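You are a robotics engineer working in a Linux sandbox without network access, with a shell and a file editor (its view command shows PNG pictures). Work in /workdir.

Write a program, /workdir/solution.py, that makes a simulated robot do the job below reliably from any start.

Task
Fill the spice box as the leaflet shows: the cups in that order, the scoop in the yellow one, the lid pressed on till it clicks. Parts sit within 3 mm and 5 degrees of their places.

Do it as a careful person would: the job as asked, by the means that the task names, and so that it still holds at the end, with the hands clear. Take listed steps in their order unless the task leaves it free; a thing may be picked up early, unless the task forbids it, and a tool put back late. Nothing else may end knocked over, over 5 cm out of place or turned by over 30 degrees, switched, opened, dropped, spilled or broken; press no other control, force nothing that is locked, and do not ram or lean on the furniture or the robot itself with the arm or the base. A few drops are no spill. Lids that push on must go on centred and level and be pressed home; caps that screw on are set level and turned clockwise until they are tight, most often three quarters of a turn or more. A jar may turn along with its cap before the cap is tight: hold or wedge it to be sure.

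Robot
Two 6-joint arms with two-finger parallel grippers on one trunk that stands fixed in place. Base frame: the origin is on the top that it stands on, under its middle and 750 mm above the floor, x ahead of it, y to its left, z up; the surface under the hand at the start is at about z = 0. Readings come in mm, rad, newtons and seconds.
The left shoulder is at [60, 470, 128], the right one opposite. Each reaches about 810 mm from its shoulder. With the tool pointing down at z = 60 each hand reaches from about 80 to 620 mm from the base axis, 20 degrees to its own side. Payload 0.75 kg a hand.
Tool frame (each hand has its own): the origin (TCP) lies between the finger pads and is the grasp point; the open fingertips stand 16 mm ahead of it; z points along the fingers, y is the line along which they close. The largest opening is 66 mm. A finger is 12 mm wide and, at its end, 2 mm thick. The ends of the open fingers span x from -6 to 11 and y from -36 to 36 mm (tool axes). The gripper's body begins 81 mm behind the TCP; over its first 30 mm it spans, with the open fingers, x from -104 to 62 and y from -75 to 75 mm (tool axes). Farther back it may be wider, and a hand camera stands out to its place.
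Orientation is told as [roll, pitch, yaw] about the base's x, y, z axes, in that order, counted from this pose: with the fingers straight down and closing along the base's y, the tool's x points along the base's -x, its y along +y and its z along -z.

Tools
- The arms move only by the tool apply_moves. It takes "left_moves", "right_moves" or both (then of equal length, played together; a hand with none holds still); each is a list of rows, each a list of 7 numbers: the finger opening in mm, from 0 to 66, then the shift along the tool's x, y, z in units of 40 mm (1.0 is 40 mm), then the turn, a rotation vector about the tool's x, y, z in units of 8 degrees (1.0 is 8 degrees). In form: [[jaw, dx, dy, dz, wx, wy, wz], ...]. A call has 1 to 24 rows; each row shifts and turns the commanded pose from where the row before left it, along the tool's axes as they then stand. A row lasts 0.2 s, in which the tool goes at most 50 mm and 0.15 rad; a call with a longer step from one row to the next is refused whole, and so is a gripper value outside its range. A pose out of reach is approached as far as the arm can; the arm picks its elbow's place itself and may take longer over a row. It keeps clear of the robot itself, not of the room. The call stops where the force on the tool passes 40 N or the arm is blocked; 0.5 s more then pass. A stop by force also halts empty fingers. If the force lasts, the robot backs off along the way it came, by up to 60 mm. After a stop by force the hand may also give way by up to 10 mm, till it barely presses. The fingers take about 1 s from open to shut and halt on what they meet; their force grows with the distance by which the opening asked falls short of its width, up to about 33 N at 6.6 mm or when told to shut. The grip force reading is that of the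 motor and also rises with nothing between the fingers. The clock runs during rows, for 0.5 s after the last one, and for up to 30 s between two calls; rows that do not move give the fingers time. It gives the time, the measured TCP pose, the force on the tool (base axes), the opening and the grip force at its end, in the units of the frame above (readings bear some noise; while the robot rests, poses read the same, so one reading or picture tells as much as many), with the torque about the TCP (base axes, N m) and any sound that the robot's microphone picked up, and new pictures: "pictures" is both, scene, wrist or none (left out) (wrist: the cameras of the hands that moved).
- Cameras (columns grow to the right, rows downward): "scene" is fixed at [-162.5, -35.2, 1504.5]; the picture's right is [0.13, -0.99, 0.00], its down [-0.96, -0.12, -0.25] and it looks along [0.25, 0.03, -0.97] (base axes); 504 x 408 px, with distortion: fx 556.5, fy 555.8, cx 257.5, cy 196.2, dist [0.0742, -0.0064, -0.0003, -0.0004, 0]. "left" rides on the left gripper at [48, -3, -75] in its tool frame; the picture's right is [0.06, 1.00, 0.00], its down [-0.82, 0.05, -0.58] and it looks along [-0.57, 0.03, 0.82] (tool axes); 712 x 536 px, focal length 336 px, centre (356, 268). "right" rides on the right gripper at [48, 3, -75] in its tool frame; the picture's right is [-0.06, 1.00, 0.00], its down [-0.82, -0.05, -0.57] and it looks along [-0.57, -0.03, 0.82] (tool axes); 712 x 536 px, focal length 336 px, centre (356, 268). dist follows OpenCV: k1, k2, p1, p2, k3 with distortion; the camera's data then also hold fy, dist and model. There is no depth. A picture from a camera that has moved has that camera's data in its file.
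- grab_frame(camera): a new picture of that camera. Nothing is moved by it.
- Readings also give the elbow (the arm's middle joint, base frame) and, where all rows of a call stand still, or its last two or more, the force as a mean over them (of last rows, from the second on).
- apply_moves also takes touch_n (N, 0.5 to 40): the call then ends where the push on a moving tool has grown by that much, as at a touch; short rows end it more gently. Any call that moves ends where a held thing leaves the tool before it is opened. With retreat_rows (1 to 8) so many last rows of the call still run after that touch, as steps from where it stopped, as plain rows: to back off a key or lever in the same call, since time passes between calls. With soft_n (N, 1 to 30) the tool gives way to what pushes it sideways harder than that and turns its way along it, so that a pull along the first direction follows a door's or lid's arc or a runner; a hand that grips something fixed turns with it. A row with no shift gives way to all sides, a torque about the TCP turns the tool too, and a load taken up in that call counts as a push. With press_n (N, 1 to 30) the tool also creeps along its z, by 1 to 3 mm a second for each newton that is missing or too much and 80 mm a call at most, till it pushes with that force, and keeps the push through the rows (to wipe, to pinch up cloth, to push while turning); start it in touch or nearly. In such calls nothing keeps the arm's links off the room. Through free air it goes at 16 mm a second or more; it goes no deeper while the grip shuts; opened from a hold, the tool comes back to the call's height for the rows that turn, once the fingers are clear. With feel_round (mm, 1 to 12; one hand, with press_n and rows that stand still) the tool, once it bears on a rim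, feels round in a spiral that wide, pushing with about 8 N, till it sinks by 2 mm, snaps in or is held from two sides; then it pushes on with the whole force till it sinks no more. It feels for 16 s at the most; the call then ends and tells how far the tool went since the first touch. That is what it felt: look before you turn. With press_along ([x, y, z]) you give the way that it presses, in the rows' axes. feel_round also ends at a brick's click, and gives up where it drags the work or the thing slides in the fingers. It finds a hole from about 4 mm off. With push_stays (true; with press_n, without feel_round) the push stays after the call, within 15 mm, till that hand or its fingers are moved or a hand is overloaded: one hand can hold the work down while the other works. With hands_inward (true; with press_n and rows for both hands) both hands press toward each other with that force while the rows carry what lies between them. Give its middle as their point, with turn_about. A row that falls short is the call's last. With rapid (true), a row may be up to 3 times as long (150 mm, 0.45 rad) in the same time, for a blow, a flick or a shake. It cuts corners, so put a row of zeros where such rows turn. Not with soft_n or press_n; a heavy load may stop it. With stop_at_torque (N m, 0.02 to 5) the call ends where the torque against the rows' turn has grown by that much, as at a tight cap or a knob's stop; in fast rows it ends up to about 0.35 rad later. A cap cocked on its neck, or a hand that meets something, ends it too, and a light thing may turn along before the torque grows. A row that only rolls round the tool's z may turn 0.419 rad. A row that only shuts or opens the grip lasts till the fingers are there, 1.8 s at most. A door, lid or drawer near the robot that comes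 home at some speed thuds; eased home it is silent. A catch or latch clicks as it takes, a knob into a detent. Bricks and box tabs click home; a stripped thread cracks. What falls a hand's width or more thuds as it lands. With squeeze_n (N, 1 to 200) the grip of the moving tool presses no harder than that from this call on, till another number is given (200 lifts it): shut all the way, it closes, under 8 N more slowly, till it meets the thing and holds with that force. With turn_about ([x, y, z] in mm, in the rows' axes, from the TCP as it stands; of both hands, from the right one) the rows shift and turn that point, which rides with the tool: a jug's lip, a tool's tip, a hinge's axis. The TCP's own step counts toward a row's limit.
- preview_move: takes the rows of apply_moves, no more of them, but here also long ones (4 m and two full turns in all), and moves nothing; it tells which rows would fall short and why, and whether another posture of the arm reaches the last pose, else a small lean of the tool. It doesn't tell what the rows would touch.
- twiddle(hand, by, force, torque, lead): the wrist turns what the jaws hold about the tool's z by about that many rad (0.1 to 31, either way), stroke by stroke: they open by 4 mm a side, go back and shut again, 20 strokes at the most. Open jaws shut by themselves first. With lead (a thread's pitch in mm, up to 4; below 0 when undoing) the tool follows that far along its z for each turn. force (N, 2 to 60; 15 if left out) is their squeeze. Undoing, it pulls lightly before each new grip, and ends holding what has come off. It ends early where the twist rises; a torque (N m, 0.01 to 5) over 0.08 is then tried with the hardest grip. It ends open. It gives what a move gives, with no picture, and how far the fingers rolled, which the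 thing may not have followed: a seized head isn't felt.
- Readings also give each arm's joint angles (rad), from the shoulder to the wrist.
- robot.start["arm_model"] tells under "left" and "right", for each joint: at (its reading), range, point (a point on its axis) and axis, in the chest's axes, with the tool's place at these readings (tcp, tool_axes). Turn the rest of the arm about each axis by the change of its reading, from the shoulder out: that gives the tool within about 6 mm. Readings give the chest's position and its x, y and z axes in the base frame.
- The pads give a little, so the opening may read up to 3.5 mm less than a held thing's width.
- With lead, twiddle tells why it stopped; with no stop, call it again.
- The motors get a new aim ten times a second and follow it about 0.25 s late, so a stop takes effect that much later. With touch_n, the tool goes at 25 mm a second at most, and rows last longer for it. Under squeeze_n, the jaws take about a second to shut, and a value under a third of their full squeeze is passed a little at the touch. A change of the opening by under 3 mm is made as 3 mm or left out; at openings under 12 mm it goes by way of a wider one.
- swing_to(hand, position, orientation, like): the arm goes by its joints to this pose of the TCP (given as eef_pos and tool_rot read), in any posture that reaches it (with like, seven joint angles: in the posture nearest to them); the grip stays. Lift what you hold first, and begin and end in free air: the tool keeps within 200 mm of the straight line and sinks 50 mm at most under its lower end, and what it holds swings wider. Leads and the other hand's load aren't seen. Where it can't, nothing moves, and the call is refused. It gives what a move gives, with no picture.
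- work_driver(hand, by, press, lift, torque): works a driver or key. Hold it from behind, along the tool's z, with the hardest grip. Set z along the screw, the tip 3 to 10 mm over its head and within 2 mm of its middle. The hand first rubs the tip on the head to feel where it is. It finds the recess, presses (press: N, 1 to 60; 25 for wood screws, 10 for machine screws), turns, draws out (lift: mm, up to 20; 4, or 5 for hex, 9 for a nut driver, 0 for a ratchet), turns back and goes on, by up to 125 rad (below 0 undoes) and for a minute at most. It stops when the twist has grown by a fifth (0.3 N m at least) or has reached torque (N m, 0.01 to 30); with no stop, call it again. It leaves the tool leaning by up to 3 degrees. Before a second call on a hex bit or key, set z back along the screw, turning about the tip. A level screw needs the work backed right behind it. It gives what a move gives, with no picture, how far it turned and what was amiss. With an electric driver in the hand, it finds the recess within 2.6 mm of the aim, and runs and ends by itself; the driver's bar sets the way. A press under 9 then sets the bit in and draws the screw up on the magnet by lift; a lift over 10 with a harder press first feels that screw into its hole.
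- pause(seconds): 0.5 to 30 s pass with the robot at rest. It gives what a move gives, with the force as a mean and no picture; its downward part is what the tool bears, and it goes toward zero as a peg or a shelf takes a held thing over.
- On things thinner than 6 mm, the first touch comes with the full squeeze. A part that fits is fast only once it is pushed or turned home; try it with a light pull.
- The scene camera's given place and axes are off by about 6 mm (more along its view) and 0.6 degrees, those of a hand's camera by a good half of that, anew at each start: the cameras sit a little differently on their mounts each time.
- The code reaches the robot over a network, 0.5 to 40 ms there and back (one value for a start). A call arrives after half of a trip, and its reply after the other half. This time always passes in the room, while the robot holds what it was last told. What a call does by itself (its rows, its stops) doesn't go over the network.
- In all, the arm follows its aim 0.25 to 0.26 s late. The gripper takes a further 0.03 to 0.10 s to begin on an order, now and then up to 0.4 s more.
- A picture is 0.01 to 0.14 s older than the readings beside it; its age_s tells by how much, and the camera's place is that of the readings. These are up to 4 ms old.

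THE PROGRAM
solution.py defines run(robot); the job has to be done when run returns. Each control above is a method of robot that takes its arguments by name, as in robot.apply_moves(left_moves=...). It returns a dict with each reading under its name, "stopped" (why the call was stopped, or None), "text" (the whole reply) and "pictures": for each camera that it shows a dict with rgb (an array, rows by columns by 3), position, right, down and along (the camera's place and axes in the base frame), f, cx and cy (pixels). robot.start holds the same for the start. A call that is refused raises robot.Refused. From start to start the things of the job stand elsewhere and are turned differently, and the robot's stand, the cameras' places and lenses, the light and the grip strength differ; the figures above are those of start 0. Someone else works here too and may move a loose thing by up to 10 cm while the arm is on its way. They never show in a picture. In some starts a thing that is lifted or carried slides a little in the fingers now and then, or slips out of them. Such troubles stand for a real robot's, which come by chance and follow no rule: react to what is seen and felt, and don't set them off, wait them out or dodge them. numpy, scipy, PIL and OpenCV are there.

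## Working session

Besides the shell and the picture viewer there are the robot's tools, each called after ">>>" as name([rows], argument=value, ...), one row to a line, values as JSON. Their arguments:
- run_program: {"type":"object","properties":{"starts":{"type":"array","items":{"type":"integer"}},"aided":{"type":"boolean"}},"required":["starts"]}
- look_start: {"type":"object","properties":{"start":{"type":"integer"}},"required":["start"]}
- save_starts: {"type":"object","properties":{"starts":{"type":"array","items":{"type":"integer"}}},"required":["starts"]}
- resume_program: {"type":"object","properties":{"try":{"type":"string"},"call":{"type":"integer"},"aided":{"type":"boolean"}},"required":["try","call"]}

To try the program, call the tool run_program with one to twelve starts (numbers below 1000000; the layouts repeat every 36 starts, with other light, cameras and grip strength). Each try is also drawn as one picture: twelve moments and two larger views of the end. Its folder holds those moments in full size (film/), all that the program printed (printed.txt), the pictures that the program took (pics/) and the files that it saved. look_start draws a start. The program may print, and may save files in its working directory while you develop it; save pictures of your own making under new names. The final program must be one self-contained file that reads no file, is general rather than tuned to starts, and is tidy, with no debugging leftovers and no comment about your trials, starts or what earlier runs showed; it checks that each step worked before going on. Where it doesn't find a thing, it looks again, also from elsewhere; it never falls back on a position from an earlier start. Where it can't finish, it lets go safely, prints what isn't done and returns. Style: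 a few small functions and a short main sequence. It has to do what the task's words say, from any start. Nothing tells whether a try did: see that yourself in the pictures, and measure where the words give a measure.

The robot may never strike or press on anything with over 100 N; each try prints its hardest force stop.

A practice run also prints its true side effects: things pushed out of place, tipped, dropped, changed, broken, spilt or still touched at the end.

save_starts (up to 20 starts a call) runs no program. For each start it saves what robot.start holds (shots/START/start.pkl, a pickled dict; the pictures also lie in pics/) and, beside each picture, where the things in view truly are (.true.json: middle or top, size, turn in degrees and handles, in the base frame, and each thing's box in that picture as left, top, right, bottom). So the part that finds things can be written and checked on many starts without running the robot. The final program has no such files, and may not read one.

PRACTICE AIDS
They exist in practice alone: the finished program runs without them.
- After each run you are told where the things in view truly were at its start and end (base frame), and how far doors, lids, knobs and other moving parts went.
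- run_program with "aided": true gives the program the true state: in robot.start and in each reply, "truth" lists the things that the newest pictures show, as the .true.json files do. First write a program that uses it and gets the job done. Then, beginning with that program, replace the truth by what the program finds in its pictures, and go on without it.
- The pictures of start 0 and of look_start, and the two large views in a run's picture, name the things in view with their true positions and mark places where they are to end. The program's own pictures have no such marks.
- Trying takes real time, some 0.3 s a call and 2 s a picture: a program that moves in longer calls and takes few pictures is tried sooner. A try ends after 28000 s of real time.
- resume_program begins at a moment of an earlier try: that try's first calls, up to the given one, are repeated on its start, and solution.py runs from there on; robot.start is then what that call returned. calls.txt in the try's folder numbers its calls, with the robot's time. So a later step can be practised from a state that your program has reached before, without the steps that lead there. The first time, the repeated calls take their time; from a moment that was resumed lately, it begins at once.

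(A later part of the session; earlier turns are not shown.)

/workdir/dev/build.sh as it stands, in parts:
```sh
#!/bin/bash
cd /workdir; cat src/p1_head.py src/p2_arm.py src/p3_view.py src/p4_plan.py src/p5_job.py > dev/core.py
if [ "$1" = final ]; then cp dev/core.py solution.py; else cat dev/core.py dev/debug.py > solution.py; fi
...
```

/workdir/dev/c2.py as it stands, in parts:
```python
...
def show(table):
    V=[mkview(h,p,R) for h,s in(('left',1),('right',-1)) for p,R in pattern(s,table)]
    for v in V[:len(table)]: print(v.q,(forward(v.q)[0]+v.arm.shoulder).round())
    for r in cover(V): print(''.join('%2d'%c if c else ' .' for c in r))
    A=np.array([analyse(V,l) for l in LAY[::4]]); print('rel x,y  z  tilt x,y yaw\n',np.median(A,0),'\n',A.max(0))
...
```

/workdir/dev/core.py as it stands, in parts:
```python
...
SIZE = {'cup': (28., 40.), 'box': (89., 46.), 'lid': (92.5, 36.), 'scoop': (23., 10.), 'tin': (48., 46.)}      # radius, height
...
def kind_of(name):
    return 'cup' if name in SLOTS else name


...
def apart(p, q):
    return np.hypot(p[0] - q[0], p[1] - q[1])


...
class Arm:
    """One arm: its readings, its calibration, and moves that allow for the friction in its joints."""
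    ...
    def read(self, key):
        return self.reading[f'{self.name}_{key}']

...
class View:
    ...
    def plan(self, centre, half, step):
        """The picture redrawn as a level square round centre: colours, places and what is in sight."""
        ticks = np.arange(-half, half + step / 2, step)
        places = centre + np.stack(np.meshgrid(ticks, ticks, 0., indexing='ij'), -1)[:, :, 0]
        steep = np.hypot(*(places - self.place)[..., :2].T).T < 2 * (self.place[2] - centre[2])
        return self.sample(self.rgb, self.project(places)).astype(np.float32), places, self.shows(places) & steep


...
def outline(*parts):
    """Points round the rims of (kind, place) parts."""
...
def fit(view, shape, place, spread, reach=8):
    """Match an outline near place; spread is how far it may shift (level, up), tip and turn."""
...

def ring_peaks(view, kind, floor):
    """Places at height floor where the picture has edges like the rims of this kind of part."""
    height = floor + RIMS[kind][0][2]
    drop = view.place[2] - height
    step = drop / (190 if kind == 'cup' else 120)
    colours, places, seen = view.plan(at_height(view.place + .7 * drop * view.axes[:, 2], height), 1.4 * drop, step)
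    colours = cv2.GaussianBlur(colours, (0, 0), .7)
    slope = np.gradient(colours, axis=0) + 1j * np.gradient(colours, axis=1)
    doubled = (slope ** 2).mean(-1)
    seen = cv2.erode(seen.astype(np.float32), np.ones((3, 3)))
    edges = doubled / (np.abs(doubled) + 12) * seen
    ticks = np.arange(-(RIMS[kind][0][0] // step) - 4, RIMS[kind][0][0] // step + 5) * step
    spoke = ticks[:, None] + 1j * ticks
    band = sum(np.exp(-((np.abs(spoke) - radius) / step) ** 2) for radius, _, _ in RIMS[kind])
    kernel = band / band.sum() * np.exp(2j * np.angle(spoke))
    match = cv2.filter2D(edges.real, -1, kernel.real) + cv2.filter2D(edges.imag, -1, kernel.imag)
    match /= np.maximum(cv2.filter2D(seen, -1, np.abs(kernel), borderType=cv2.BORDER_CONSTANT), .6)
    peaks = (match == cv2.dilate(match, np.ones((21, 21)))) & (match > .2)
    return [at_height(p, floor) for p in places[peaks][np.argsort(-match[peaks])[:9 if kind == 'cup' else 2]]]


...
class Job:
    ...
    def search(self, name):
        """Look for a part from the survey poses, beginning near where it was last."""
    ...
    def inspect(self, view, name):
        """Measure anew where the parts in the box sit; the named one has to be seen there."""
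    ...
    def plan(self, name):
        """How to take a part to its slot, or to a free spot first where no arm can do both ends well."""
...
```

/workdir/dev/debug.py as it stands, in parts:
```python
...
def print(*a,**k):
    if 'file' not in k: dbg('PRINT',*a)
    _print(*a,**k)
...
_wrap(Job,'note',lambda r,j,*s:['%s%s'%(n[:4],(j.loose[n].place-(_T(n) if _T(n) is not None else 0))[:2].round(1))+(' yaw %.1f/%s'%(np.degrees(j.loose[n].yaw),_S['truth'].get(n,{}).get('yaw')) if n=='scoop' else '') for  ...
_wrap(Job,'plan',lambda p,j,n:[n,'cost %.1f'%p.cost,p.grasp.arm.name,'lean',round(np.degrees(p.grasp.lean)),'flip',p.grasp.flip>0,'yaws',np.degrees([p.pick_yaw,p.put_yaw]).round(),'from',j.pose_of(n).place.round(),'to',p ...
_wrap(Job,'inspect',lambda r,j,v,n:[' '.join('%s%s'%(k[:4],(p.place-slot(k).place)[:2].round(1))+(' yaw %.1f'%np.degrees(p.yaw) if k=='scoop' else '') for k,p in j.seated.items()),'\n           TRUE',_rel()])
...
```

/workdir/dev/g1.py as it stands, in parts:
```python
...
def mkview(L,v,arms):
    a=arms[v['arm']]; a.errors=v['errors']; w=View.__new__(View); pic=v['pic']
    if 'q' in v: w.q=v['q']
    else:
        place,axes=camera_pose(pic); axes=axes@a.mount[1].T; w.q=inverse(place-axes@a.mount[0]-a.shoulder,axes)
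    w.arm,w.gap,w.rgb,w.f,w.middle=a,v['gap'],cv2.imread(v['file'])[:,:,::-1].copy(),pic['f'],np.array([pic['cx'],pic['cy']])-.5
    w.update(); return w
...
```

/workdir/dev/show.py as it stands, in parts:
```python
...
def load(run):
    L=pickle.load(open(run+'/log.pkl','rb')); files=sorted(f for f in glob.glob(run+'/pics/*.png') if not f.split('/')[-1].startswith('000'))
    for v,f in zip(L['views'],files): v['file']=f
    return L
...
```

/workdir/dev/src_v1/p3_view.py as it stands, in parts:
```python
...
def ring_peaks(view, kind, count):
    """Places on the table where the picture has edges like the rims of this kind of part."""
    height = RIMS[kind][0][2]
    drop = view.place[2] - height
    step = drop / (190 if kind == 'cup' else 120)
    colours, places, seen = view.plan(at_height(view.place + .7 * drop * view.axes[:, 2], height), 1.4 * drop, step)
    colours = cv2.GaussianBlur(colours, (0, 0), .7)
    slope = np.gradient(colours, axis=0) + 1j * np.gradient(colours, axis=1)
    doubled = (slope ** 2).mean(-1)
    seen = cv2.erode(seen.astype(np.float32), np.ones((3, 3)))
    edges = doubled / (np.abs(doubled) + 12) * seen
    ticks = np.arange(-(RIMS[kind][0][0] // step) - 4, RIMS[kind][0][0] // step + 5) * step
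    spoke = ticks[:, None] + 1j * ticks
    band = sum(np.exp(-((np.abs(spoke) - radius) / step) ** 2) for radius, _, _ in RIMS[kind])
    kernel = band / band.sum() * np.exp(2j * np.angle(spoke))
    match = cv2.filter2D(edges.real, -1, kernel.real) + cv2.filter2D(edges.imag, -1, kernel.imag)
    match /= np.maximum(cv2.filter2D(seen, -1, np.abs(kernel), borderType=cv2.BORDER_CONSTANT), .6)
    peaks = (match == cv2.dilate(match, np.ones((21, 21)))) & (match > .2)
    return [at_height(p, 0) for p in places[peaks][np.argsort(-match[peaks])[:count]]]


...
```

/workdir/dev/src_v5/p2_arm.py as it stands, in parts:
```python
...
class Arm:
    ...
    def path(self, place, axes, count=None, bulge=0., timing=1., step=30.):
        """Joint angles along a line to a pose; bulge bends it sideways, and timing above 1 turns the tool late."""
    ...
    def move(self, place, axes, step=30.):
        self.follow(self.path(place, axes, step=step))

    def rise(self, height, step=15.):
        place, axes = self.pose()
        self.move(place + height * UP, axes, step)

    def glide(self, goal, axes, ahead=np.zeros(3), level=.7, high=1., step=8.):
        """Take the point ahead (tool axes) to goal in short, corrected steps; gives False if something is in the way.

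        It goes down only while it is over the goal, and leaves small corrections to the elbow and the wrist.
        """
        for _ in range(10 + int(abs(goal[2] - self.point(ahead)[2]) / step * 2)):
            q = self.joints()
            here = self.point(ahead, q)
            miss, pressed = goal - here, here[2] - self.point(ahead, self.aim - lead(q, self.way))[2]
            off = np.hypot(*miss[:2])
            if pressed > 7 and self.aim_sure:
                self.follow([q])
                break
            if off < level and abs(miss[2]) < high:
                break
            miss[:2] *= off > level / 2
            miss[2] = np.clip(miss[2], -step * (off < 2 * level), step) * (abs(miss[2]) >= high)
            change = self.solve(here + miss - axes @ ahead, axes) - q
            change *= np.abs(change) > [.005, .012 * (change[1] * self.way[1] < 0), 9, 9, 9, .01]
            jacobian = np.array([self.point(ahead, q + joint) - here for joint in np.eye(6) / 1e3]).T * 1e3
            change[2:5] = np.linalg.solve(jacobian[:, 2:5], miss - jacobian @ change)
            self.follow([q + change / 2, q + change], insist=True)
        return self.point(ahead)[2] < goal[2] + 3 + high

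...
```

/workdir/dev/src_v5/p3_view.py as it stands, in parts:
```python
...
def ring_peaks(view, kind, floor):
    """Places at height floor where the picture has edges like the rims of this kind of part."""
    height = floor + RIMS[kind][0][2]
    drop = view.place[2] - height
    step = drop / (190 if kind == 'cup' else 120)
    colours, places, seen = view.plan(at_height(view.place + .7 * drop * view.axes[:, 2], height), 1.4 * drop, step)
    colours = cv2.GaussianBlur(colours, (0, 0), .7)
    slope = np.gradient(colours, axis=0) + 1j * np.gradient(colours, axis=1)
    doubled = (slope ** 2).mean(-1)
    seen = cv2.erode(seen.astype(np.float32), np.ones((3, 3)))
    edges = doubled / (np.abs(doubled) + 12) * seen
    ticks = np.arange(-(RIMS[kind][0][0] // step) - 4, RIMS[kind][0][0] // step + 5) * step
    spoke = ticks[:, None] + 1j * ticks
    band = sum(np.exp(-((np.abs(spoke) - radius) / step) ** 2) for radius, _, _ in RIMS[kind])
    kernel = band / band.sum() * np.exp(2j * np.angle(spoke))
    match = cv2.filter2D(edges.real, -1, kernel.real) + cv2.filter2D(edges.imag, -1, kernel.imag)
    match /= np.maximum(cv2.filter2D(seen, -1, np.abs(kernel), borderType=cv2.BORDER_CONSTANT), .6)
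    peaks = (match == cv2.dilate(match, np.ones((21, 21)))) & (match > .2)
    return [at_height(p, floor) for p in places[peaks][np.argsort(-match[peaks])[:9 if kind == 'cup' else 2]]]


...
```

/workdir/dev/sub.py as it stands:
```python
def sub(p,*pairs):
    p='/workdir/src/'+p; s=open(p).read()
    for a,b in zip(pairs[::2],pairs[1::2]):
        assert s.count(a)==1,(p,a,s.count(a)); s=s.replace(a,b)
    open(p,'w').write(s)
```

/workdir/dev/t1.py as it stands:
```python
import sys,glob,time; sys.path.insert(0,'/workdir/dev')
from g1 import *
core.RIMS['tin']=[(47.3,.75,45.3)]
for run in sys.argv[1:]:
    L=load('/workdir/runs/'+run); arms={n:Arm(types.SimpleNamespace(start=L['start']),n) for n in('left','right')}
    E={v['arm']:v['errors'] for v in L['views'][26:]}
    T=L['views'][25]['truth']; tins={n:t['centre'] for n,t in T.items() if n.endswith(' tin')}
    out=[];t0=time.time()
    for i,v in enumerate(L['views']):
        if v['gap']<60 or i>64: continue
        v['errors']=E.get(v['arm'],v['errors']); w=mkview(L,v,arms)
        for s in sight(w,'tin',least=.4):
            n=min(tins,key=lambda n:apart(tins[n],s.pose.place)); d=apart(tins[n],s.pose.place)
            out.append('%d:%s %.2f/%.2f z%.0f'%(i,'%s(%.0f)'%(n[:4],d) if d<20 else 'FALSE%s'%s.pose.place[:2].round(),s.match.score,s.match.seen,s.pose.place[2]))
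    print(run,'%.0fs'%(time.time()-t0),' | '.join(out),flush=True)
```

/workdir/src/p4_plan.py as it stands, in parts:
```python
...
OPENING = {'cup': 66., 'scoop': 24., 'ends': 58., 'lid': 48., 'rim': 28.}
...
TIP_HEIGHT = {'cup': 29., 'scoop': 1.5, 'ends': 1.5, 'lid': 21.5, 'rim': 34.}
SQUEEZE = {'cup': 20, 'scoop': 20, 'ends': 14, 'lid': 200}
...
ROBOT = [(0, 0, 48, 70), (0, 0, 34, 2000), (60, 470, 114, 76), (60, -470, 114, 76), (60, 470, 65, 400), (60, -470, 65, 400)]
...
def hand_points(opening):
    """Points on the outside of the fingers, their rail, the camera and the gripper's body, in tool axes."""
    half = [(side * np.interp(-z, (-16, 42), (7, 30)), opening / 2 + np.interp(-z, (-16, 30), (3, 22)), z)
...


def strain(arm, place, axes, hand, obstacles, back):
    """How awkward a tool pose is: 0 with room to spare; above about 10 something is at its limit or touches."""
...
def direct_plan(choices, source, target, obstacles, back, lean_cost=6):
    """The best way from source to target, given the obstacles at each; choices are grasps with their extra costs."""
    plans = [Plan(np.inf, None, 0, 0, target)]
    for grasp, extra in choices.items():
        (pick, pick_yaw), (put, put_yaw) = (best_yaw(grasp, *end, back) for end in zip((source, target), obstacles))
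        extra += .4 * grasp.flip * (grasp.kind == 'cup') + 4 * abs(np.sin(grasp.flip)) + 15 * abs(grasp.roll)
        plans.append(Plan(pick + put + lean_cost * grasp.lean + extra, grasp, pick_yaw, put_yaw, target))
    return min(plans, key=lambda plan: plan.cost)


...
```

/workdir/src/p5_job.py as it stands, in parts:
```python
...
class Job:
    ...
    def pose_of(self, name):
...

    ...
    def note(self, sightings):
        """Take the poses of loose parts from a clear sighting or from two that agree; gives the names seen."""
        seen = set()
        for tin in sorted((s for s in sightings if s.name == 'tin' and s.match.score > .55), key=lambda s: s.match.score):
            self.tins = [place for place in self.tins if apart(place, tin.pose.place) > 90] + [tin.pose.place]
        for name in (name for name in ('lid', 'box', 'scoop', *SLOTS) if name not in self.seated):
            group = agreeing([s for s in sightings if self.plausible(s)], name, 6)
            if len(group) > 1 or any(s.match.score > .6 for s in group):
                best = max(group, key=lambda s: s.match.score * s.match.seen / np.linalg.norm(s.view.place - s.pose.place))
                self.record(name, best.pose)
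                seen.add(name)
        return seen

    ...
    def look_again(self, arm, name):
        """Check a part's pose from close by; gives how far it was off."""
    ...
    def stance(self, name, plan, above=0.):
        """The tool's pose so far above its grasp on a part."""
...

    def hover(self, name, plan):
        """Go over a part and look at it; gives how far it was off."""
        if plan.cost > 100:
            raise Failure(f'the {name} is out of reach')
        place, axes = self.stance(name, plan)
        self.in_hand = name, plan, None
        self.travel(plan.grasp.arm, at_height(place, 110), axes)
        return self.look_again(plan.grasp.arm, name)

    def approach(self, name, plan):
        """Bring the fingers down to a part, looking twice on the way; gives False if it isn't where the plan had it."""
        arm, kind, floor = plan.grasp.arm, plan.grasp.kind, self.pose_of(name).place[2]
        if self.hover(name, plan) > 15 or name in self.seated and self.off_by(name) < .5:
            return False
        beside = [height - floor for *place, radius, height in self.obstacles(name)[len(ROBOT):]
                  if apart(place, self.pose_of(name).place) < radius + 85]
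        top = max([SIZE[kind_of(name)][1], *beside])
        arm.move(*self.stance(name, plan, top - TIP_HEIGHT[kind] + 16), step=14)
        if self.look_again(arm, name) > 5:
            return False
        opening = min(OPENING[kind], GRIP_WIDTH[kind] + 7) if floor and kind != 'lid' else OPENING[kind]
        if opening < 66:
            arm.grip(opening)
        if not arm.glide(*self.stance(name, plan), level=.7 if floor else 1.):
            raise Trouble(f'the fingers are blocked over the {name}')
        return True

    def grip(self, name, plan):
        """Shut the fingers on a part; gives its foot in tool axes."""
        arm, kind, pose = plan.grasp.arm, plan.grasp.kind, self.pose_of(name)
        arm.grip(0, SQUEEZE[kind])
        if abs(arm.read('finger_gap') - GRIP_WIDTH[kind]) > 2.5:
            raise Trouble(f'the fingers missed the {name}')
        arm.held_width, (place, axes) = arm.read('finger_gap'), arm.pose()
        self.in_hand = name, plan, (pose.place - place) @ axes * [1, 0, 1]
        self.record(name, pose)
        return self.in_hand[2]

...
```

View /workdir/pics/show.png

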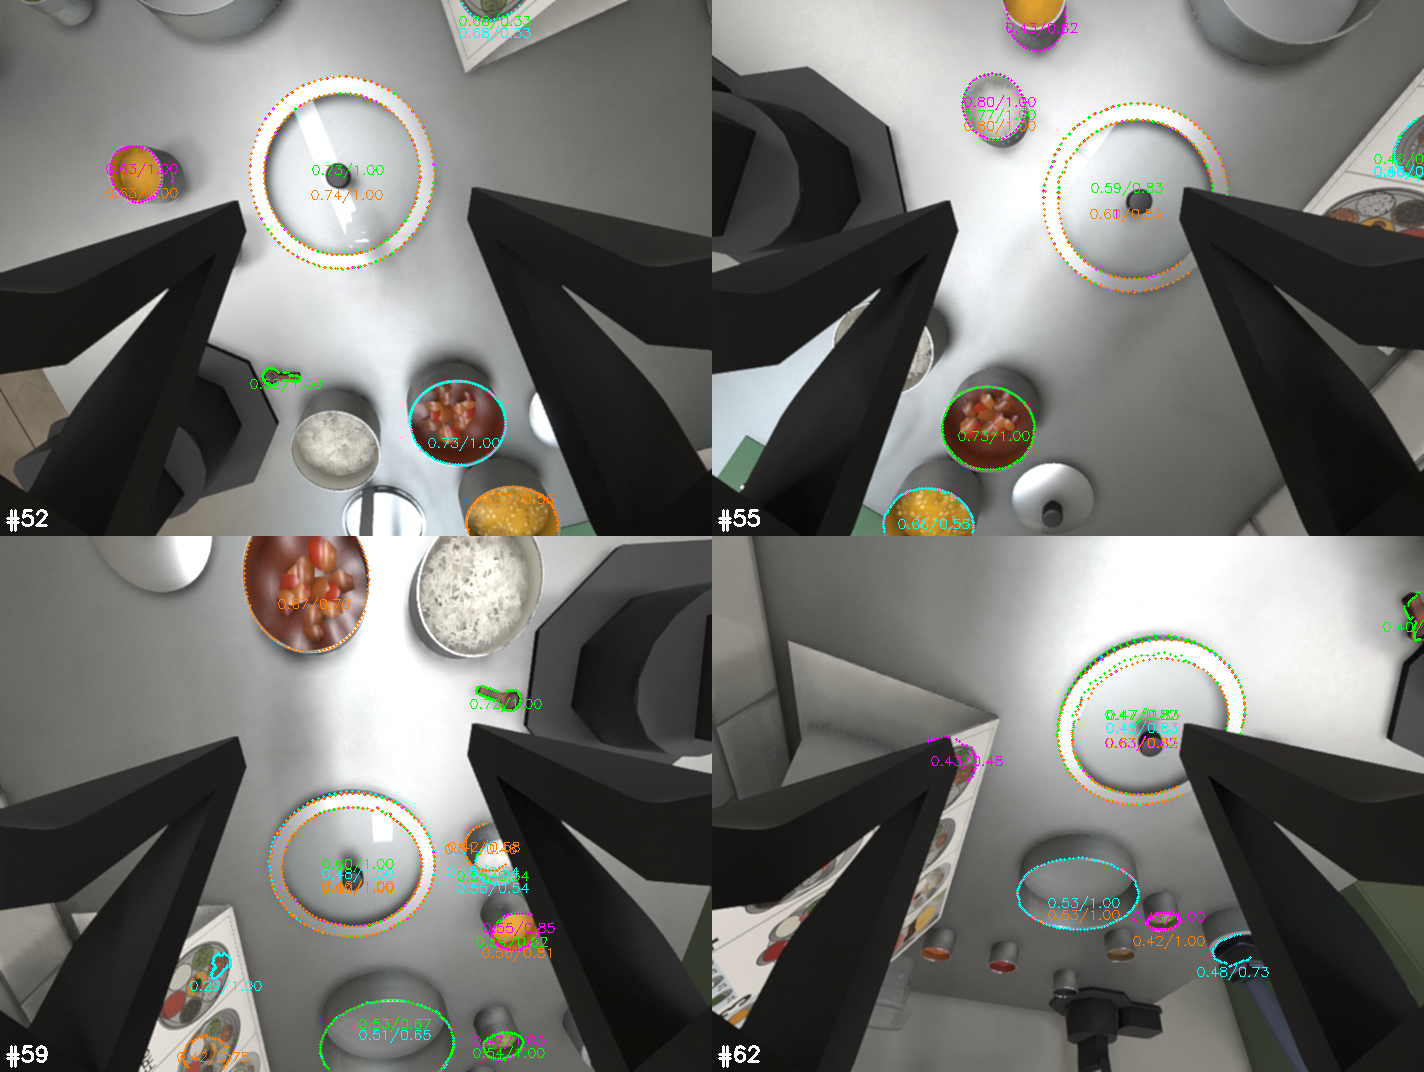

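```bash
cd /workdir; awk '/put_in scoop/,/put_in lid/' runs/025_start49/out.txt | cut -c1-150 | grep -v "look view" | awk 'NR<48' | grep -vE "F \[[-0-9.]+, [-0-9.]+, [0-6]\.[0-9]\]"; awk '/put_in scoop/,/put_in lid/' runs/025_start44/out.txt | cut -c1-210 | grep -E "plan|!!"; cat > dev/fz.py <<'E'
import glob,re,numpy as np
R=[]
for f in sorted(glob.glob('/workdir/runs/02[0-9]_*/out.txt')):
    ctx=''
    for l in open(f):
        m=re.search(r'> (\w+ ?\w*)',l)
        if m: ctx=m.group(1)
        m=re.search(r'follow ~ . \d+ \[(.*?)\] e \[(.*?)\].*F \[(.*)\]',l)
        if m: R.append((f.split('/')[3],l.split()[1],ctx,*map(float,m.group(1).split()),float(m.group(2).split()[2]),float(m.group(3).split(',')[2])))
F=np.array([r[-1] for r in R]); print(len(F),np.histogram(F,[-99,0,5,8,10,12,14,16,18,20,25,30,99])[0])
for r in R:
    if r[-1]>13 and '022_start49' not in r[0]: print(r)
E
python3 dev/fz.py | cut -c1-120 | head -70
```

```text
 591 #385  > put_in scoop
 591 #385   plan scoop cost 10.0 right lean 24 flip True yaws [  9. -60.] from [ 195. -455.    0.] to [ 118. -210.    0.]
 591 #385   > approach scoop
 603 #387    follow  l 25 [389.1 440.  248.6] e [ 0.4 -1.2 -1.4] x [ 2 -2 -3  3  3  5] ++--++ F [-7.7, 0.4, -4.3]
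 607 #390    note scoo[3.3 2. ] yaw -20.8/-20.0
 610 #393    note scoo[3.4 2.1] yaw -19.8/-20.0
 622 #402    follow ~ r 2 [ 210.8 -454.2   20.1] e [-0.5 -0.1  1.1] x [  0  -6   4   3 -10  10] +++--+ F [-0.1, 3.2, 16.8]
 623 #403    follow ~ r 2 [ 210.7 -454.2   20.1] e [-0.7  0.2  1.1] x [  1  -3   5   1 -16  26] +++--+ F [-2.0, 2.9, 22.0]
 624 #404    follow ~ r 2 [ 210.6 -453.6   20.1] e [-0.6  0.7  1.1] x [ -5   0   4   2 -23  18] +++--+ F [2.5, 3.3, 29.1]
 626 #405    follow ~ r 2 [ 210.3 -454.1   20. ] e [-1.1  0.4  1. ] x [ -2   7   2  -3 -27  21] -+++-+ F [-0.8, 6.8, 36.5]
 627 #406    !! stopped stopped in row 3 (right hand): the force on the tool passed its limit at 40 N (the readings are from after the stop); the comm
 627 #406   PRINT scoop: stopped in row 3 (right hand): the force on the tool passed its limit at 40 N (the readings are from after the stop); the com
 627 #406   plan scoop cost 10.5 right lean 12 flip True yaws [ 10. -60.] from [ 194. -455.    0.] to [ 223. -140.    0.]
 627 #406   > approach scoop
 635 #407    follow  r 9 [ 211.3 -453.7  106.6] e [1.  0.2 1.6] x [ 1 11  2 -2  2  3] ---++- F [0.9, 0.1, -6.3]
 636 #408    grip (66,) gap 66.0 0.1 [ 211.5 -453.6  107. ] F [2.1, 1.5, -4.0]
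 640 #412    note scoo[3.3 2.1] yaw -21.1/-20.0
 644 #415    note scoo[3.7 2. ] yaw -21.3/-20.0
 655 #424    follow ~ r 2 [ 208.7 -459.4   18.1] e [-0.4 -0.5  0.1] x [ 1 11 -3  2 -4 -2] -++--+ F [-3.0, 2.5, 13.8]
 655 #424    glide True miss [-0.4 -0.6  0.1] tilt [ 0.2 -0.1 -0.3]
 656 #425   !! stopped stopped in row 1 (right hand): the force on the tool passed its limit at 40 N (the readings are from after the stop); the comma
 656 #425   PRINT scoop: stopped in row 1 (right hand): the force on the tool passed its limit at 40 N (the readings are from after the stop); the com
 657 #426   > search scoop
 660 #427    follow  r 10 [ 208.3 -459.7  105.6] e [-0.7 -0.5  0.6] x [-3 10 -3  5  1  4] ----+- F [1.1, 0.9, -5.8]
 661 #428    grip (66,) gap 65.6 0.2 [ 208.8 -459.7  106.1] F [2.7, 1.0, -5.3]
 666 #430    follow  r 14 [ 338.3 -463.1  261.3] e [-1.7  0.7 -0.7] x [-3  7 -9  0  3 -9] ++--+- F [-6.9, -3.1, -5.3]
 587 #374   plan scoop cost 4.7 right lean 24 flip False yaws [ 78. -90.] from [ 188. -399.    0.] to [313. -21.  31.]
 600 #380    !! right hand out of reach, approached as far as the arm can row 4 (row 4: the arm would meet the robot's body; short by 11.0 mm and 0.0 rad)
 600 #380   plan scoop cost 13.1 right lean 12 flip False yaws [ 78. -90.] from [ 188. -400.    0.] to [313. -21.  31.]
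 612 #386    !! right hand out of reach, approached as far as the arm can row 3 (row 3: the arm would meet the robot's body; short by 8.0 mm and 0.0 rad)
 612 #386   plan scoop cost 3.8 right lean 36 flip False yaws [ 78. -90.] from [ 188. -400.    0.] to [ 223. -280.    0.]
 624 #391    !! right hand out of reach, approached as far as the arm can row 4 (row 4: the arm would meet the robot's body; short by 6.0 mm and 0.0 rad)
 624 #391   plan scoop cost 4.7 right lean 24 flip False yaws [  48. -120.] from [ 188. -400.    0.] to [153.  70.   0.]
 664 #412   plan scoop cost 0.0 right lean 0 flip True yaws [90. 90.] from [153.  70.   0.] to [313. -21.  31.]
6267 [1187 4430  524   54   26   15    8    4    2    4    2   11]
('020_start29', '#229', 'line_up salt', 346.2, -80.4, 48.9, 0.5, 13.3)
('020_start29', '#508', 'line_up lid', 314.6, -32.5, 73.3, 1.0, 15.2)
('020_start31', '#417', 'line_up lid', 314.8, -23.5, 71.3, 1.5, 13.3)
('020_start31', '#419', 'line_up lid', 315.2, -23.6, 71.2, 1.4, 16.1)
('020_start8', '#481', 'line_up lid', 313.6, -22.0, 71.3, 1.0, 15.3)
('020_start8', '#484', 'line_up lid', 313.6, -22.4, 71.3, 1.0, 14.2)
('020_start9', '#418', 'line_up lid', 314.5, -22.7, 71.5, 1.4, 14.7)
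('021_start40', '#404', 'approach scoop', 283.7, -328.9, 17.6, 0.1, 13.9)
('022_start41', '#420', 'approach scoop', 205.6, -179.0, 18.1, 0.6, 14.4)
('022_start66', '#389', 'line_up lid', 311.9, -23.2, 76.9, 2.4, 13.3)
('025_start44', '#444', 'line_up scoop', 313.4, -29.2, 52.0, 1.0, 15.9)
('025_start44', '#445', 'line_up scoop', 313.5, -29.2, 51.8, 0.9, 15.2)
('025_start49', '#402', 'approach scoop', 210.8, -454.2, 20.1, 1.1, 16.8)
('025_start49', '#403', 'approach scoop', 210.7, -454.2, 20.1, 1.1, 22.0)
('025_start49', '#404', 'approach scoop', 210.6, -453.6, 20.1, 1.1, 29.1)
('025_start49', '#405', 'approach scoop', 210.3, -454.1, 20.0, 1.0, 36.5)
('025_start49', '#424', 'approach scoop', 208.7, -459.4, 18.1, 0.1, 13.8)
('025_start85', '#370', 'approach scoop', 208.5, -460.1, 38.2, 1.7, 17.9)
('025_start85', '#389', 'approach scoop', 211.3, -454.3, 20.9, 1.9, 17.1)
('025_start85', '#390', 'approach scoop', 211.2, -454.3, 20.8, 1.8, 26.0)
('025_start85', '#391', 'approach scoop', 211.2, -454.4, 20.7, 1.8, 36.5)
```

```bash
cd /workdir; cat > dev/sg.py <<'E'
import glob,re,sys,numpy as np
for f in sorted(glob.glob('/workdir/runs/%s_*/out.txt'%sys.argv[1])):
    L=open(f).read().split('\n'); plan=None
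    for i,l in enumerate(L):
        m=re.search(r'plan (\w+) cost \S+ (\w)\w+ lean (\d+) flip \w+ yaws \[ *(\S+?)\. .*from \[ *(\S+)\. +(\S+)\. +(\S+)\.',l)
        if m: plan=m.groups()
        m=re.search(r'note .*scoo.* yaw (\S+)/',l)
        if m: yaw=float(m.group(1))
        m=re.search(r'grip \(0, \d+\) gap (\S+) \S+ \[(.*)\] F \[(.*)\]',l)
        if m and plan[0]=='scoop':
            b=re.search(r'F \[(.*)\]',L[i-2]); x,y=float(plan[4]),float(plan[5])
            print(f.split('/')[3][:3],f.split('/')[3][9:],plan[1],'lean',plan[2],'flip',round((float(plan[3])-yaw)/10)*10%360,'reach %.0f'%np.hypot(x-60,y+(470 if plan[1]=='r' else -470)),'z',plan[6],'gap',m.group(1),'Fz',b and b.group(1).split(',')[2],'->',m.group(3).split(',')[2])
E
python3 dev/sg.py '02[0-5]' | sort -k9,9n
```

```text
025 49 r lean 12 flip 0 reach 131 z 0 gap 7.2 Fz  3.7 ->  2.0
020 31 r lean 36 flip 90 reach 136 z 0 gap 43.1 Fz  5.6 ->  3.3
025 67 r lean 36 flip 90 reach 136 z 0 gap 43.2 Fz  4.9 ->  3.3
025 85 r lean 12 flip 30 reach 136 z 0 gap 7.0 Fz  10.4 ->  21.0
020 8 r lean 12 flip 330 reach 146 z 0 gap 7.0 Fz  5.4 ->  2.4
025 44 r lean 24 flip 330 reach 146 z 0 gap 7.0 Fz  2.6 ->  3.5
021 55 r lean 12 flip 180 reach 174 z 0 gap 7.0 Fz  -1.3 ->  0.2
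025 91 r lean 12 flip 180 reach 174 z 0 gap 7.0 Fz  -2.2 ->  0.3
020 9 r lean 24 flip 0 reach 175 z 0 gap 7.0 Fz  4.7 ->  6.9
022 42 r lean 24 flip 0 reach 189 z 0 gap 7.0 Fz  3.7 ->  6.4
020 29 r lean 0 flip 180 reach 199 z 0 gap 7.0 Fz  4.8 ->  8.5
025 65 r lean 0 flip 180 reach 200 z 0 gap 7.0 Fz  4.4 ->  8.6
021 43 r lean 0 flip 180 reach 212 z 0 gap 7.1 Fz  6.4 ->  12.2
022 62 r lean 0 flip 180 reach 216 z 0 gap 7.0 Fz  4.6 ->  4.8
021 46 r lean 12 flip 0 reach 219 z 0 gap 7.0 Fz  4.9 ->  9.9
021 57 r lean 0 flip 180 reach 231 z 0 gap 7.0 Fz  2.0 ->  3.3
022 61 r lean 0 flip 0 reach 253 z 0 gap 6.9 Fz  0.1 ->  0.3
021 56 r lean 0 flip 0 reach 256 z 0 gap 7.0 Fz  6.5 ->  12.3
021 40 r lean 0 flip 0 reach 258 z 0 gap 6.9 Fz  13.9 ->  9.5
025 67 r lean 0 flip 180 reach 261 z 0 gap 7.0 Fz  5.1 ->  6.1
020 31 r lean 0 flip 180 reach 266 z 0 gap 7.0 Fz  1.5 ->  0.8
021 48 r lean 12 flip 0 reach 299 z 0 gap 7.1 Fz  4.2 ->  6.8
022 71 r lean 0 flip 180 reach 310 z 0 gap 7.0 Fz  8.3 ->  5.1
022 59 r lean 0 flip 180 reach 325 z 0 gap 7.0 Fz  6.4 ->  6.0
022 41 r lean 0 flip 180 reach 332 z 0 gap 7.0 Fz  14.4 ->  12.7
022 38 r lean 0 flip 180 reach 333 z 0 gap 6.8 Fz  4.9 ->  3.5
020 8 r lean 0 flip 210 reach 335 z 0 gap 7.0 Fz  4.9 ->  1.0
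022 63 r lean 0 flip 180 reach 349 z 0 gap 7.0 Fz  3.9 ->  3.8
021 52 r lean 12 flip 180 reach 356 z 0 gap 7.0 Fz  6.1 ->  10.0
022 66 r lean 12 flip 180 reach 357 z 0 gap 6.8 Fz  4.3 ->  6.4
021 51 r lean 0 flip 0 reach 367 z 0 gap 7.2 Fz  4.5 ->  5.9
025 85 r lean 0 flip 180 reach 373 z 0 gap 7.0 Fz  5.0 ->  5.8
022 70 r lean 12 flip 180 reach 385 z 0 gap 7.0 Fz  4.5 ->  7.6
020 22 r lean 12 flip 0 reach 439 z 0 gap 7.0 Fz  3.2 ->  6.1
021 36 r lean 0 flip 180 reach 449 z 0 gap 6.9 Fz  2.6 ->  2.4
025 54 l lean 0 flip 40 reach 464 z 31 gap 7.0 Fz  3.3 ->  7.3
020 18 r lean 12 flip 0 reach 481 z 0 gap 6.9 Fz  4.3 ->  7.3
025 54 r lean 12 flip 0 reach 481 z 0 gap 7.0 Fz  0.6 ->  0.3
020 11 r lean 0 flip 90 reach 486 z 0 gap 42.8 Fz  -0.4 ->  2.6
020 17 r lean 12 flip 0 reach 490 z 0 gap 7.0 Fz  5.2 ->  11.4
021 40 r lean 0 flip 30 reach 507 z 31 gap 6.9 Fz  5.1 ->  5.5
022 41 r lean 0 flip 190 reach 507 z 31 gap 7.0 Fz  7.6 ->  6.3
020 29 r lean 0 flip 310 reach 512 z 31 gap 7.0 Fz  0.9 ->  5.2
020 8 r lean 0 flip 210 reach 513 z 31 gap 7.1 Fz  3.5 ->  7.4
025 47 r lean 12 flip 180 reach 515 z 0 gap 7.0 Fz  2.9 ->  4.9
020 11 l lean 0 flip 0 reach 521 z 0 gap 6.8 Fz  2.1 ->  3.1
025 47 l lean 0 flip 0 reach 521 z 0 gap 7.0 Fz  4.2 ->  7.2
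025 60 r lean 12 flip 180 reach 547 z 0 gap 6.9 Fz  -0.4 ->  1.6
025 44 r lean 0 flip 10 reach 548 z 0 gap 7.0 Fz  -0.9 ->  1.8
022 69 l lean 0 flip 0 reach 551 z 0 gap 7.0 Fz  1.9 ->  5.3
025 105 l lean 0 flip 0 reach 551 z 0 gap 6.9 Fz  11.6 ->  14.1
```

```bash
cd /workdir/dev && cat > /tmp/e3.py <<'E'
import sys; sys.path.insert(0,'/workdir/dev')
from sub import sub
sub('p3_view.py',"[:9 if kind == 'cup' else 2]]]","[:{'cup': 9, 'tin': 5}.get(kind, 2)]]]")
sub('p2_arm.py',"            if pressed > 7 and self.aim_sure:","            if pressed > 7 and self.aim_sure or self.read('force')[2] > 18:")
sub('p4_plan.py',"15 * abs(grasp.roll)","25 * abs(grasp.roll)")
sub('p5_job.py',
'''        beside = [height - floor for *place, radius, height in self.obstacles(name)[len(ROBOT):]
                  if apart(place, self.pose_of(name).place) < radius + 85]
        top = max([SIZE[kind_of(name)][1], *beside])
        arm.move(*self.stance(name, plan, top - TIP_HEIGHT[kind] + 16), step=14)
        if self.look_again(arm, name) > 5:
            return False
''','''        lowest = max(SIZE[kind_of(name)][1], SIZE['box'][1] - floor if floor else 0) - TIP_HEIGHT[kind] + 16
        above = min(np.arange(lowest, 85, 10), key=lambda height: self.strain_at(name, plan, height, 66) + height / 10)
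        arm.move(*self.stance(name, plan, above), step=14)
        if self.look_again(arm, name) > 5 or self.strain_at(name, plan, 0, OPENING[kind]) > plan.cost + 4:
            return False
''',
'''    def hover(self, name, plan):''','''    def strain_at(self, name, plan, above, opening):
        obstacles = self.obstacles(name, 'box' if self.pose_of(name).place[2] else None)
        return strain(plan.grasp.arm, *self.stance(name, plan, above), hand_points(opening), obstacles, self.back)

    def hover(self, name, plan):''',
"gives False if it isn't where the plan had it.","gives False if the plan no longer fits.",
'''        arm.grip(0, SQUEEZE[kind])
''','''        if arm.read('force')[2] > 10:      # the fingertips rest on the table
            arm.rise(1)
        arm.grip(0, SQUEEZE[kind])
''')
E
python3 /tmp/e3.py; cd /workdir; dev/build.sh; python3 dev/t1.py 025_start85 025_start49 025_start44 025_start60 025_start91 025_start67 | sed 's/[0-9]*:\(stew\|dal \)[^|]*|//g; s/[0-9]*:FALSE[^|]* 0\.4[^|]*|//g; s/  */ /g'; grep -n "put_in scoop" runs/025_start85/out.txt runs/025_start49/out.txt
```

```text
1158 dev/core.py
025_start85 8s 58:rice(2) 0.71/0.53 z1 | 59:rice(2) 0.63/0.51 z1 | 60:rice(2) 0.66/0.74 z-1 | 61:rice(2) 0.72/0.71 z1 | 62:rice(3) 0.62/0.72 z-0 | 63:rice(3) 0.56/0.51 z0
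025_start49 8s 13:FALSE[ 245. -644.] 0.65/0.54 z-6 | 15:rice(2) 0.71/0.72 z-1 | 64:rice(1) 0.74/0.74 z1 | 64:FALSE[ 233. -625.] 0.41/0.54 z-1
025_start44 8s 13:rice(5) 0.70/1.00 z-4 | 25:FALSE[534. -74.] 0.42/0.59 z-1
025_start60 9s 13:rice(2) 0.72/1.00 z-2 | 15:rice(2) 0.69/1.00 z-3 | 62:FALSE[546. -83.] 0.43/0.51 z-3
025_start91 8s 25:FALSE[482. -8.] 0.43/0.82 z-1
025_start67 8s 19:FALSE[10. -5.] 0.50/1.00 z1 | 25:FALSE[532. -77.] 0.47/0.61 z2
runs/025_start85/out.txt:429: 545 #358  > put_in scoop
runs/025_start49/out.txt:457: 591 #385  > put_in scoop
```

```bash
cd /workdir; cat > dev/t3.py <<'E'
import sys,inspect; sys.path.insert(0,'/workdir/dev')
from g1 import *
src=inspect.getsource(core.ring_peaks).replace('def ring_peaks','def rp').split('    peaks =')[0]+'    return match,places,colours,seen\n'; exec(src,core.__dict__)
ims=[]
for run in sys.argv[1:]:
    L=load('/workdir/runs/'+run); arms={n:Arm(types.SimpleNamespace(start=L['start']),n) for n in('left','right')}
    E={v['arm']:v['errors'] for v in L['views'][26:]}; c=np.array(L['views'][25]['truth']['rice tin']['centre']); c[2]=0
    for i in(13,15):
        v=L['views'][i]; v['errors']=E['right']; w=mkview(L,v,arms); m,P,col,seen=core.rp(w,'tin',0.)
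        k=np.hypot(*(P[...,:2]-c[:2]).T).T<12; f=fit(w,outline(('tin',np.zeros(3))),c,(4,2.5,.01,0),14)
        print(run,i,'peak %.2f'%m[k].max(),'fit %.2f/%.2f'%(f.score,f.seen),f.place-c)
        ims.append(np.vstack([cv2.resize(col[:,:,::-1].clip(0,255).astype(np.uint8),(340,340)),cv2.resize(cv2.cvtColor((m*400).clip(0,255).astype(np.uint8),cv2.COLOR_GRAY2BGR),(340,340))]))
cv2.imwrite('/workdir/pics/show.png',np.hstack(ims[:4]))
E
python3 dev/t3.py 025_start85 025_start91 025_start67 025_start49 025_start44 025_start47 025_start54 025_start65
```

```text
025_start85 13 peak 0.78 fit 0.62/1.00 [ 1.8 -0.4 -0.9]
025_start85 15 peak 0.71 fit 0.72/0.73 [ 0.9  1.4 -0.5]
025_start91 13 peak 0.63 fit 0.80/1.00 [ 0.3 -1.7 -2.1]
025_start91 15 peak 0.70 fit 0.76/1.00 [-0.  -0.  -2.7]
025_start67 13 peak 0.68 fit 0.74/1.00 [ 5.8 -0.3 -1. ]
025_start67 15 peak 0.64 fit 0.75/1.00 [ 5.1  1.1 -1.6]
025_start49 13 peak 0.68 fit 0.75/1.00 [ 1.6  0.5 -0.2]
025_start49 15 peak 0.73 fit 0.73/0.72 [ 1.1  2.  -0.9]
025_start44 13 peak 0.71 fit 0.67/1.00 [ 5.8  1.3 -3.1]
025_start44 15 peak 0.62 fit 0.73/0.82 [ 7.1  3.1 -2. ]
025_start47 13 peak 0.64 fit 0.62/1.00 [-4.5 -3.3 -0.5]
025_start47 15 peak 0.74 fit 0.85/0.65 [-4.2 -2.7 -0.6]
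025_start54 13 peak 0.72 fit 0.52/1.00 [-1.   2.8 -0.4]
025_start54 15 peak 0.76 fit 0.77/0.70 [-0.5  2.5  1.1]
025_start65 13 peak 0.62 fit 0.81/1.00 [-1.5 -5.  -3.5]
025_start65 15 peak 0.71 fit 0.75/1.00 [-0.9 -3.5 -3.3]
```

View /workdir/pics/show.png

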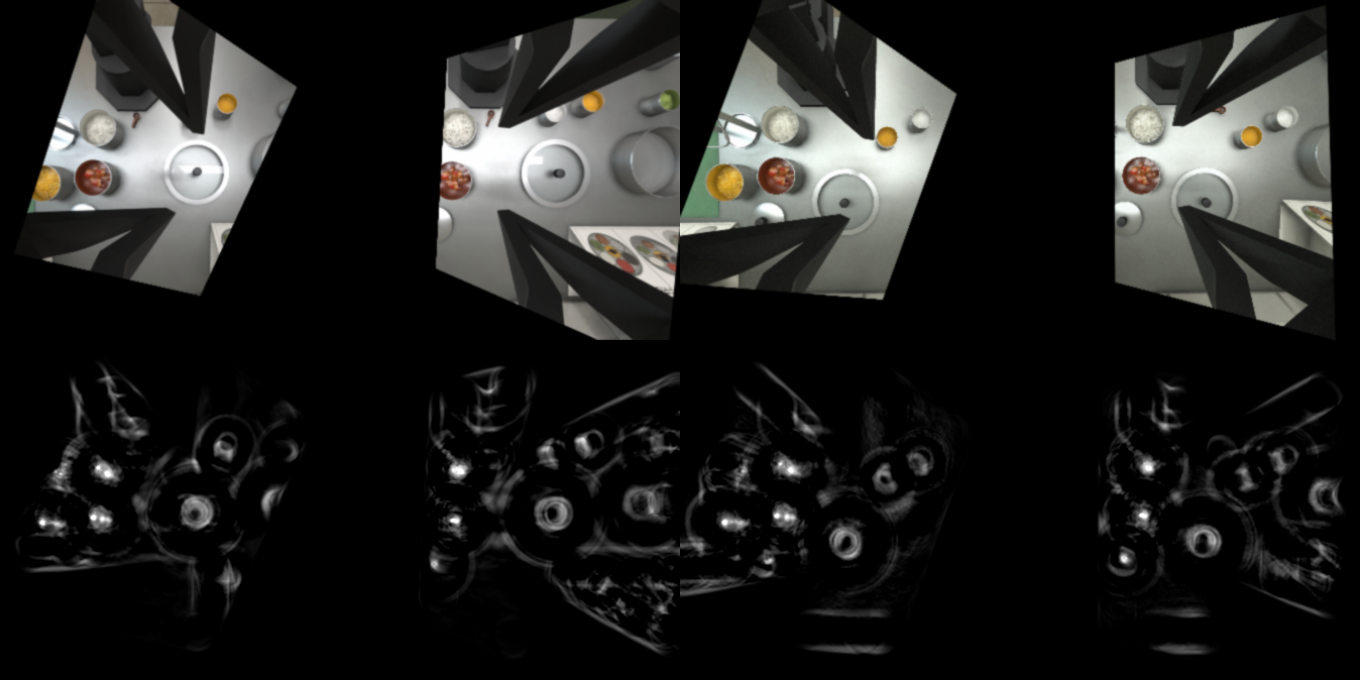

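```bash
cd /workdir; cat > dev/t4.py <<'E'
import sys,inspect; sys.path.insert(0,'/workdir/dev')
from g1 import *
for run in sys.argv[1:]:
    L=load('/workdir/runs/'+run); arms={n:Arm(types.SimpleNamespace(start=L['start']),n) for n in('left','right')}
    E={v['arm']:v['errors'] for v in L['views'][26:]}; c=np.array(L['views'][25]['truth']['rice tin']['centre']); c[2]=0
    for i in(13,15):
        v=L['views'][i]; v['errors']=E['right']; w=mkview(L,v,arms)
        for k,p in enumerate(ring_peaks(w,'tin',0.)):
            if apart(p,c)<40:
                f=fit(w,outline(('tin',np.zeros(3))),p,(4,2.5,.01,0),14); print(run,i,k,p-c,'fit %.2f/%.2f'%(f.score,f.seen),f.place-c)
E
python3 dev/t4.py 025_start85 025_start91 025_start67 025_start49; grep -n "peaks = (match" -A2 dev/core.py
```

```text
025_start85 13 2 [16.5 26.8  0. ] fit 0.26/1.00 [11.3 25.7 -1.6]
025_start85 15 1 [10.9 13.1  0. ] fit 0.30/0.80 [8.  9.9 1.5]
025_start91 13 2 [16.4 26.8  0. ] fit 0.32/1.00 [10.3 24.7 -0.4]
025_start91 15 1 [13.  12.4  0. ] fit 0.31/1.00 [7.4 8.7 1. ]
025_start67 13 2 [19.4 26.2  0. ] fit 0.32/1.00 [16.2 25.7  0. ]
025_start67 15 1 [16.7 13.   0. ] fit 0.30/1.00 [11.1  9.6  0.4]
025_start49 13 2 [15.3 26.8  0. ] fit 0.32/1.00 [11.8 25.8  1.1]
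025_start49 15 0 [8.1 7.1 0. ] fit 0.71/0.72 [ 1.1  2.  -1. ]
467:    peaks = (match == cv2.dilate(match, np.ones((21, 21)))) & (match > .2)
468-    return [at_height(p, floor) for p in places[peaks][np.argsort(-match[peaks])[:{'cup': 9, 'tin': 5}.get(kind, 2)]]]
469-
```

```bash
cd /workdir/dev && cat > /tmp/e4.py <<'E'
import sys; sys.path.insert(0,'/workdir/dev')
from sub import sub
sub('p3_view.py',"""    peaks = (match == cv2.dilate(match, np.ones((21, 21)))) & (match > .2)
""","""    count, spacing = {'cup': (9, 21), 'tin': (10, 7)}.get(kind, (2, 21))
    peaks = (match == cv2.dilate(match, np.ones((spacing, spacing)))) & (match > .2)
""","[:{'cup': 9, 'tin': 5}.get(kind, 2)]]]","[:count]]]")
E
python3 /tmp/e4.py; cd /workdir; dev/build.sh; sed -i 's/i>64/i>26/' dev/t1.py; python3 dev/t1.py $(ls runs | grep ^025) | sed 's/[0-9]*:\(stew\|dal \)[^|]*|//g; s/[0-9]*:FALSE\[[^]]*\] 0\.\(4\|5[0-4]\)[^|]*|*//g; s/  */ /g'
```

```text
1159 dev/core.py
025_start105 5s 13:rice(4) 0.78/1.00 z-0 | 15:rice(4) 0.86/0.67 z-1 | 16:rice(5) 0.82/0.64 z-2 | 17:rice(5) 0.71/1.00 z-2 | 18:rice(3) 0.86/1.00 z-0 | 20:rice(4) 0.67/1.00 z-3 | 21:rice(3) 0.79/0.51 z-3 | 22:stew(2) 0.58/0.95 z-3
025_start44 5s 13:rice(5) 0.70/1.00 z-4 | 17:rice(6) 0.76/0.78 z-2 | 
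025_start47 5s 13:rice(5) 0.56/1.00 z-2 | 15:rice(5) 0.83/0.65 z-1 | 16:rice(7) 0.77/0.80 z-2 | 17:rice(5) 0.66/1.00 z-1 | 18:rice(5) 0.82/1.00 z-0 | 23:rice(5) 0.82/0.64 z-1 | 25:rice(7) 0.60/0.56 z-4
025_start49 6s 13:rice(2) 0.75/1.00 z-0 | 13:FALSE[ 245. -644.] 0.65/0.54 z-6 | 15:rice(2) 0.71/0.72 z-1 | 17:rice(2) 0.81/0.57 z1 | 
025_start54 5s 13:rice(3) 0.57/1.00 z3 | 15:rice(3) 0.75/0.70 z1 | 16:rice(3) 0.66/0.58 z0 | 17:rice(3) 0.53/1.00 z-1 | 18:rice(2) 0.74/0.84 z2 | 20:rice(2) 0.70/1.00 z1 | 22:stew(2) 0.48/0.66 z-2
025_start60 4s 13:rice(2) 0.72/1.00 z-2 | 15:rice(2) 0.69/1.00 z-3 | 17:rice(1) 0.72/1.00 z-3 | 
025_start65 5s 13:rice(5) 0.80/1.00 z-3 | 17:rice(6) 0.78/1.00 z-5 | 
025_start67 5s 13:rice(6) 0.74/1.00 z-1 | 17:rice(5) 0.82/0.62 z1 | 
025_start85 5s 13:rice(1) 0.61/1.00 z-2 | 17:rice(1) 0.73/0.62 z1 | 21:stew(3) 0.46/0.68 z-1
025_start91 4s 13:rice(2) 0.80/1.00 z-2 | 17:rice(2) 0.80/0.79 z-2 | 
```

```bash
cd /workdir; sed -i 's/apart(place, tin.pose.place) > 90/apart(place, tin.pose.place) > 60/' src/p5_job.py; dev/build.sh; sed -i 's/25 \* abs(grasp.roll)/5 * abs(grasp.roll)/' solution.py; sed -i "s/'flip',p.grasp.flip>0,/'flip',round(np.degrees(p.grasp.flip)),'roll',round(np.degrees(p.grasp.roll)),/" solution.py dev/debug.py; sed -i 's/flip \\w+ yaws/flip \\S+ (?:roll \\S+ )?yaws/' dev/sg.py; grep -c "5 \* abs(grasp.roll)" solution.py
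```

```text
1159 dev/core.py
1
```

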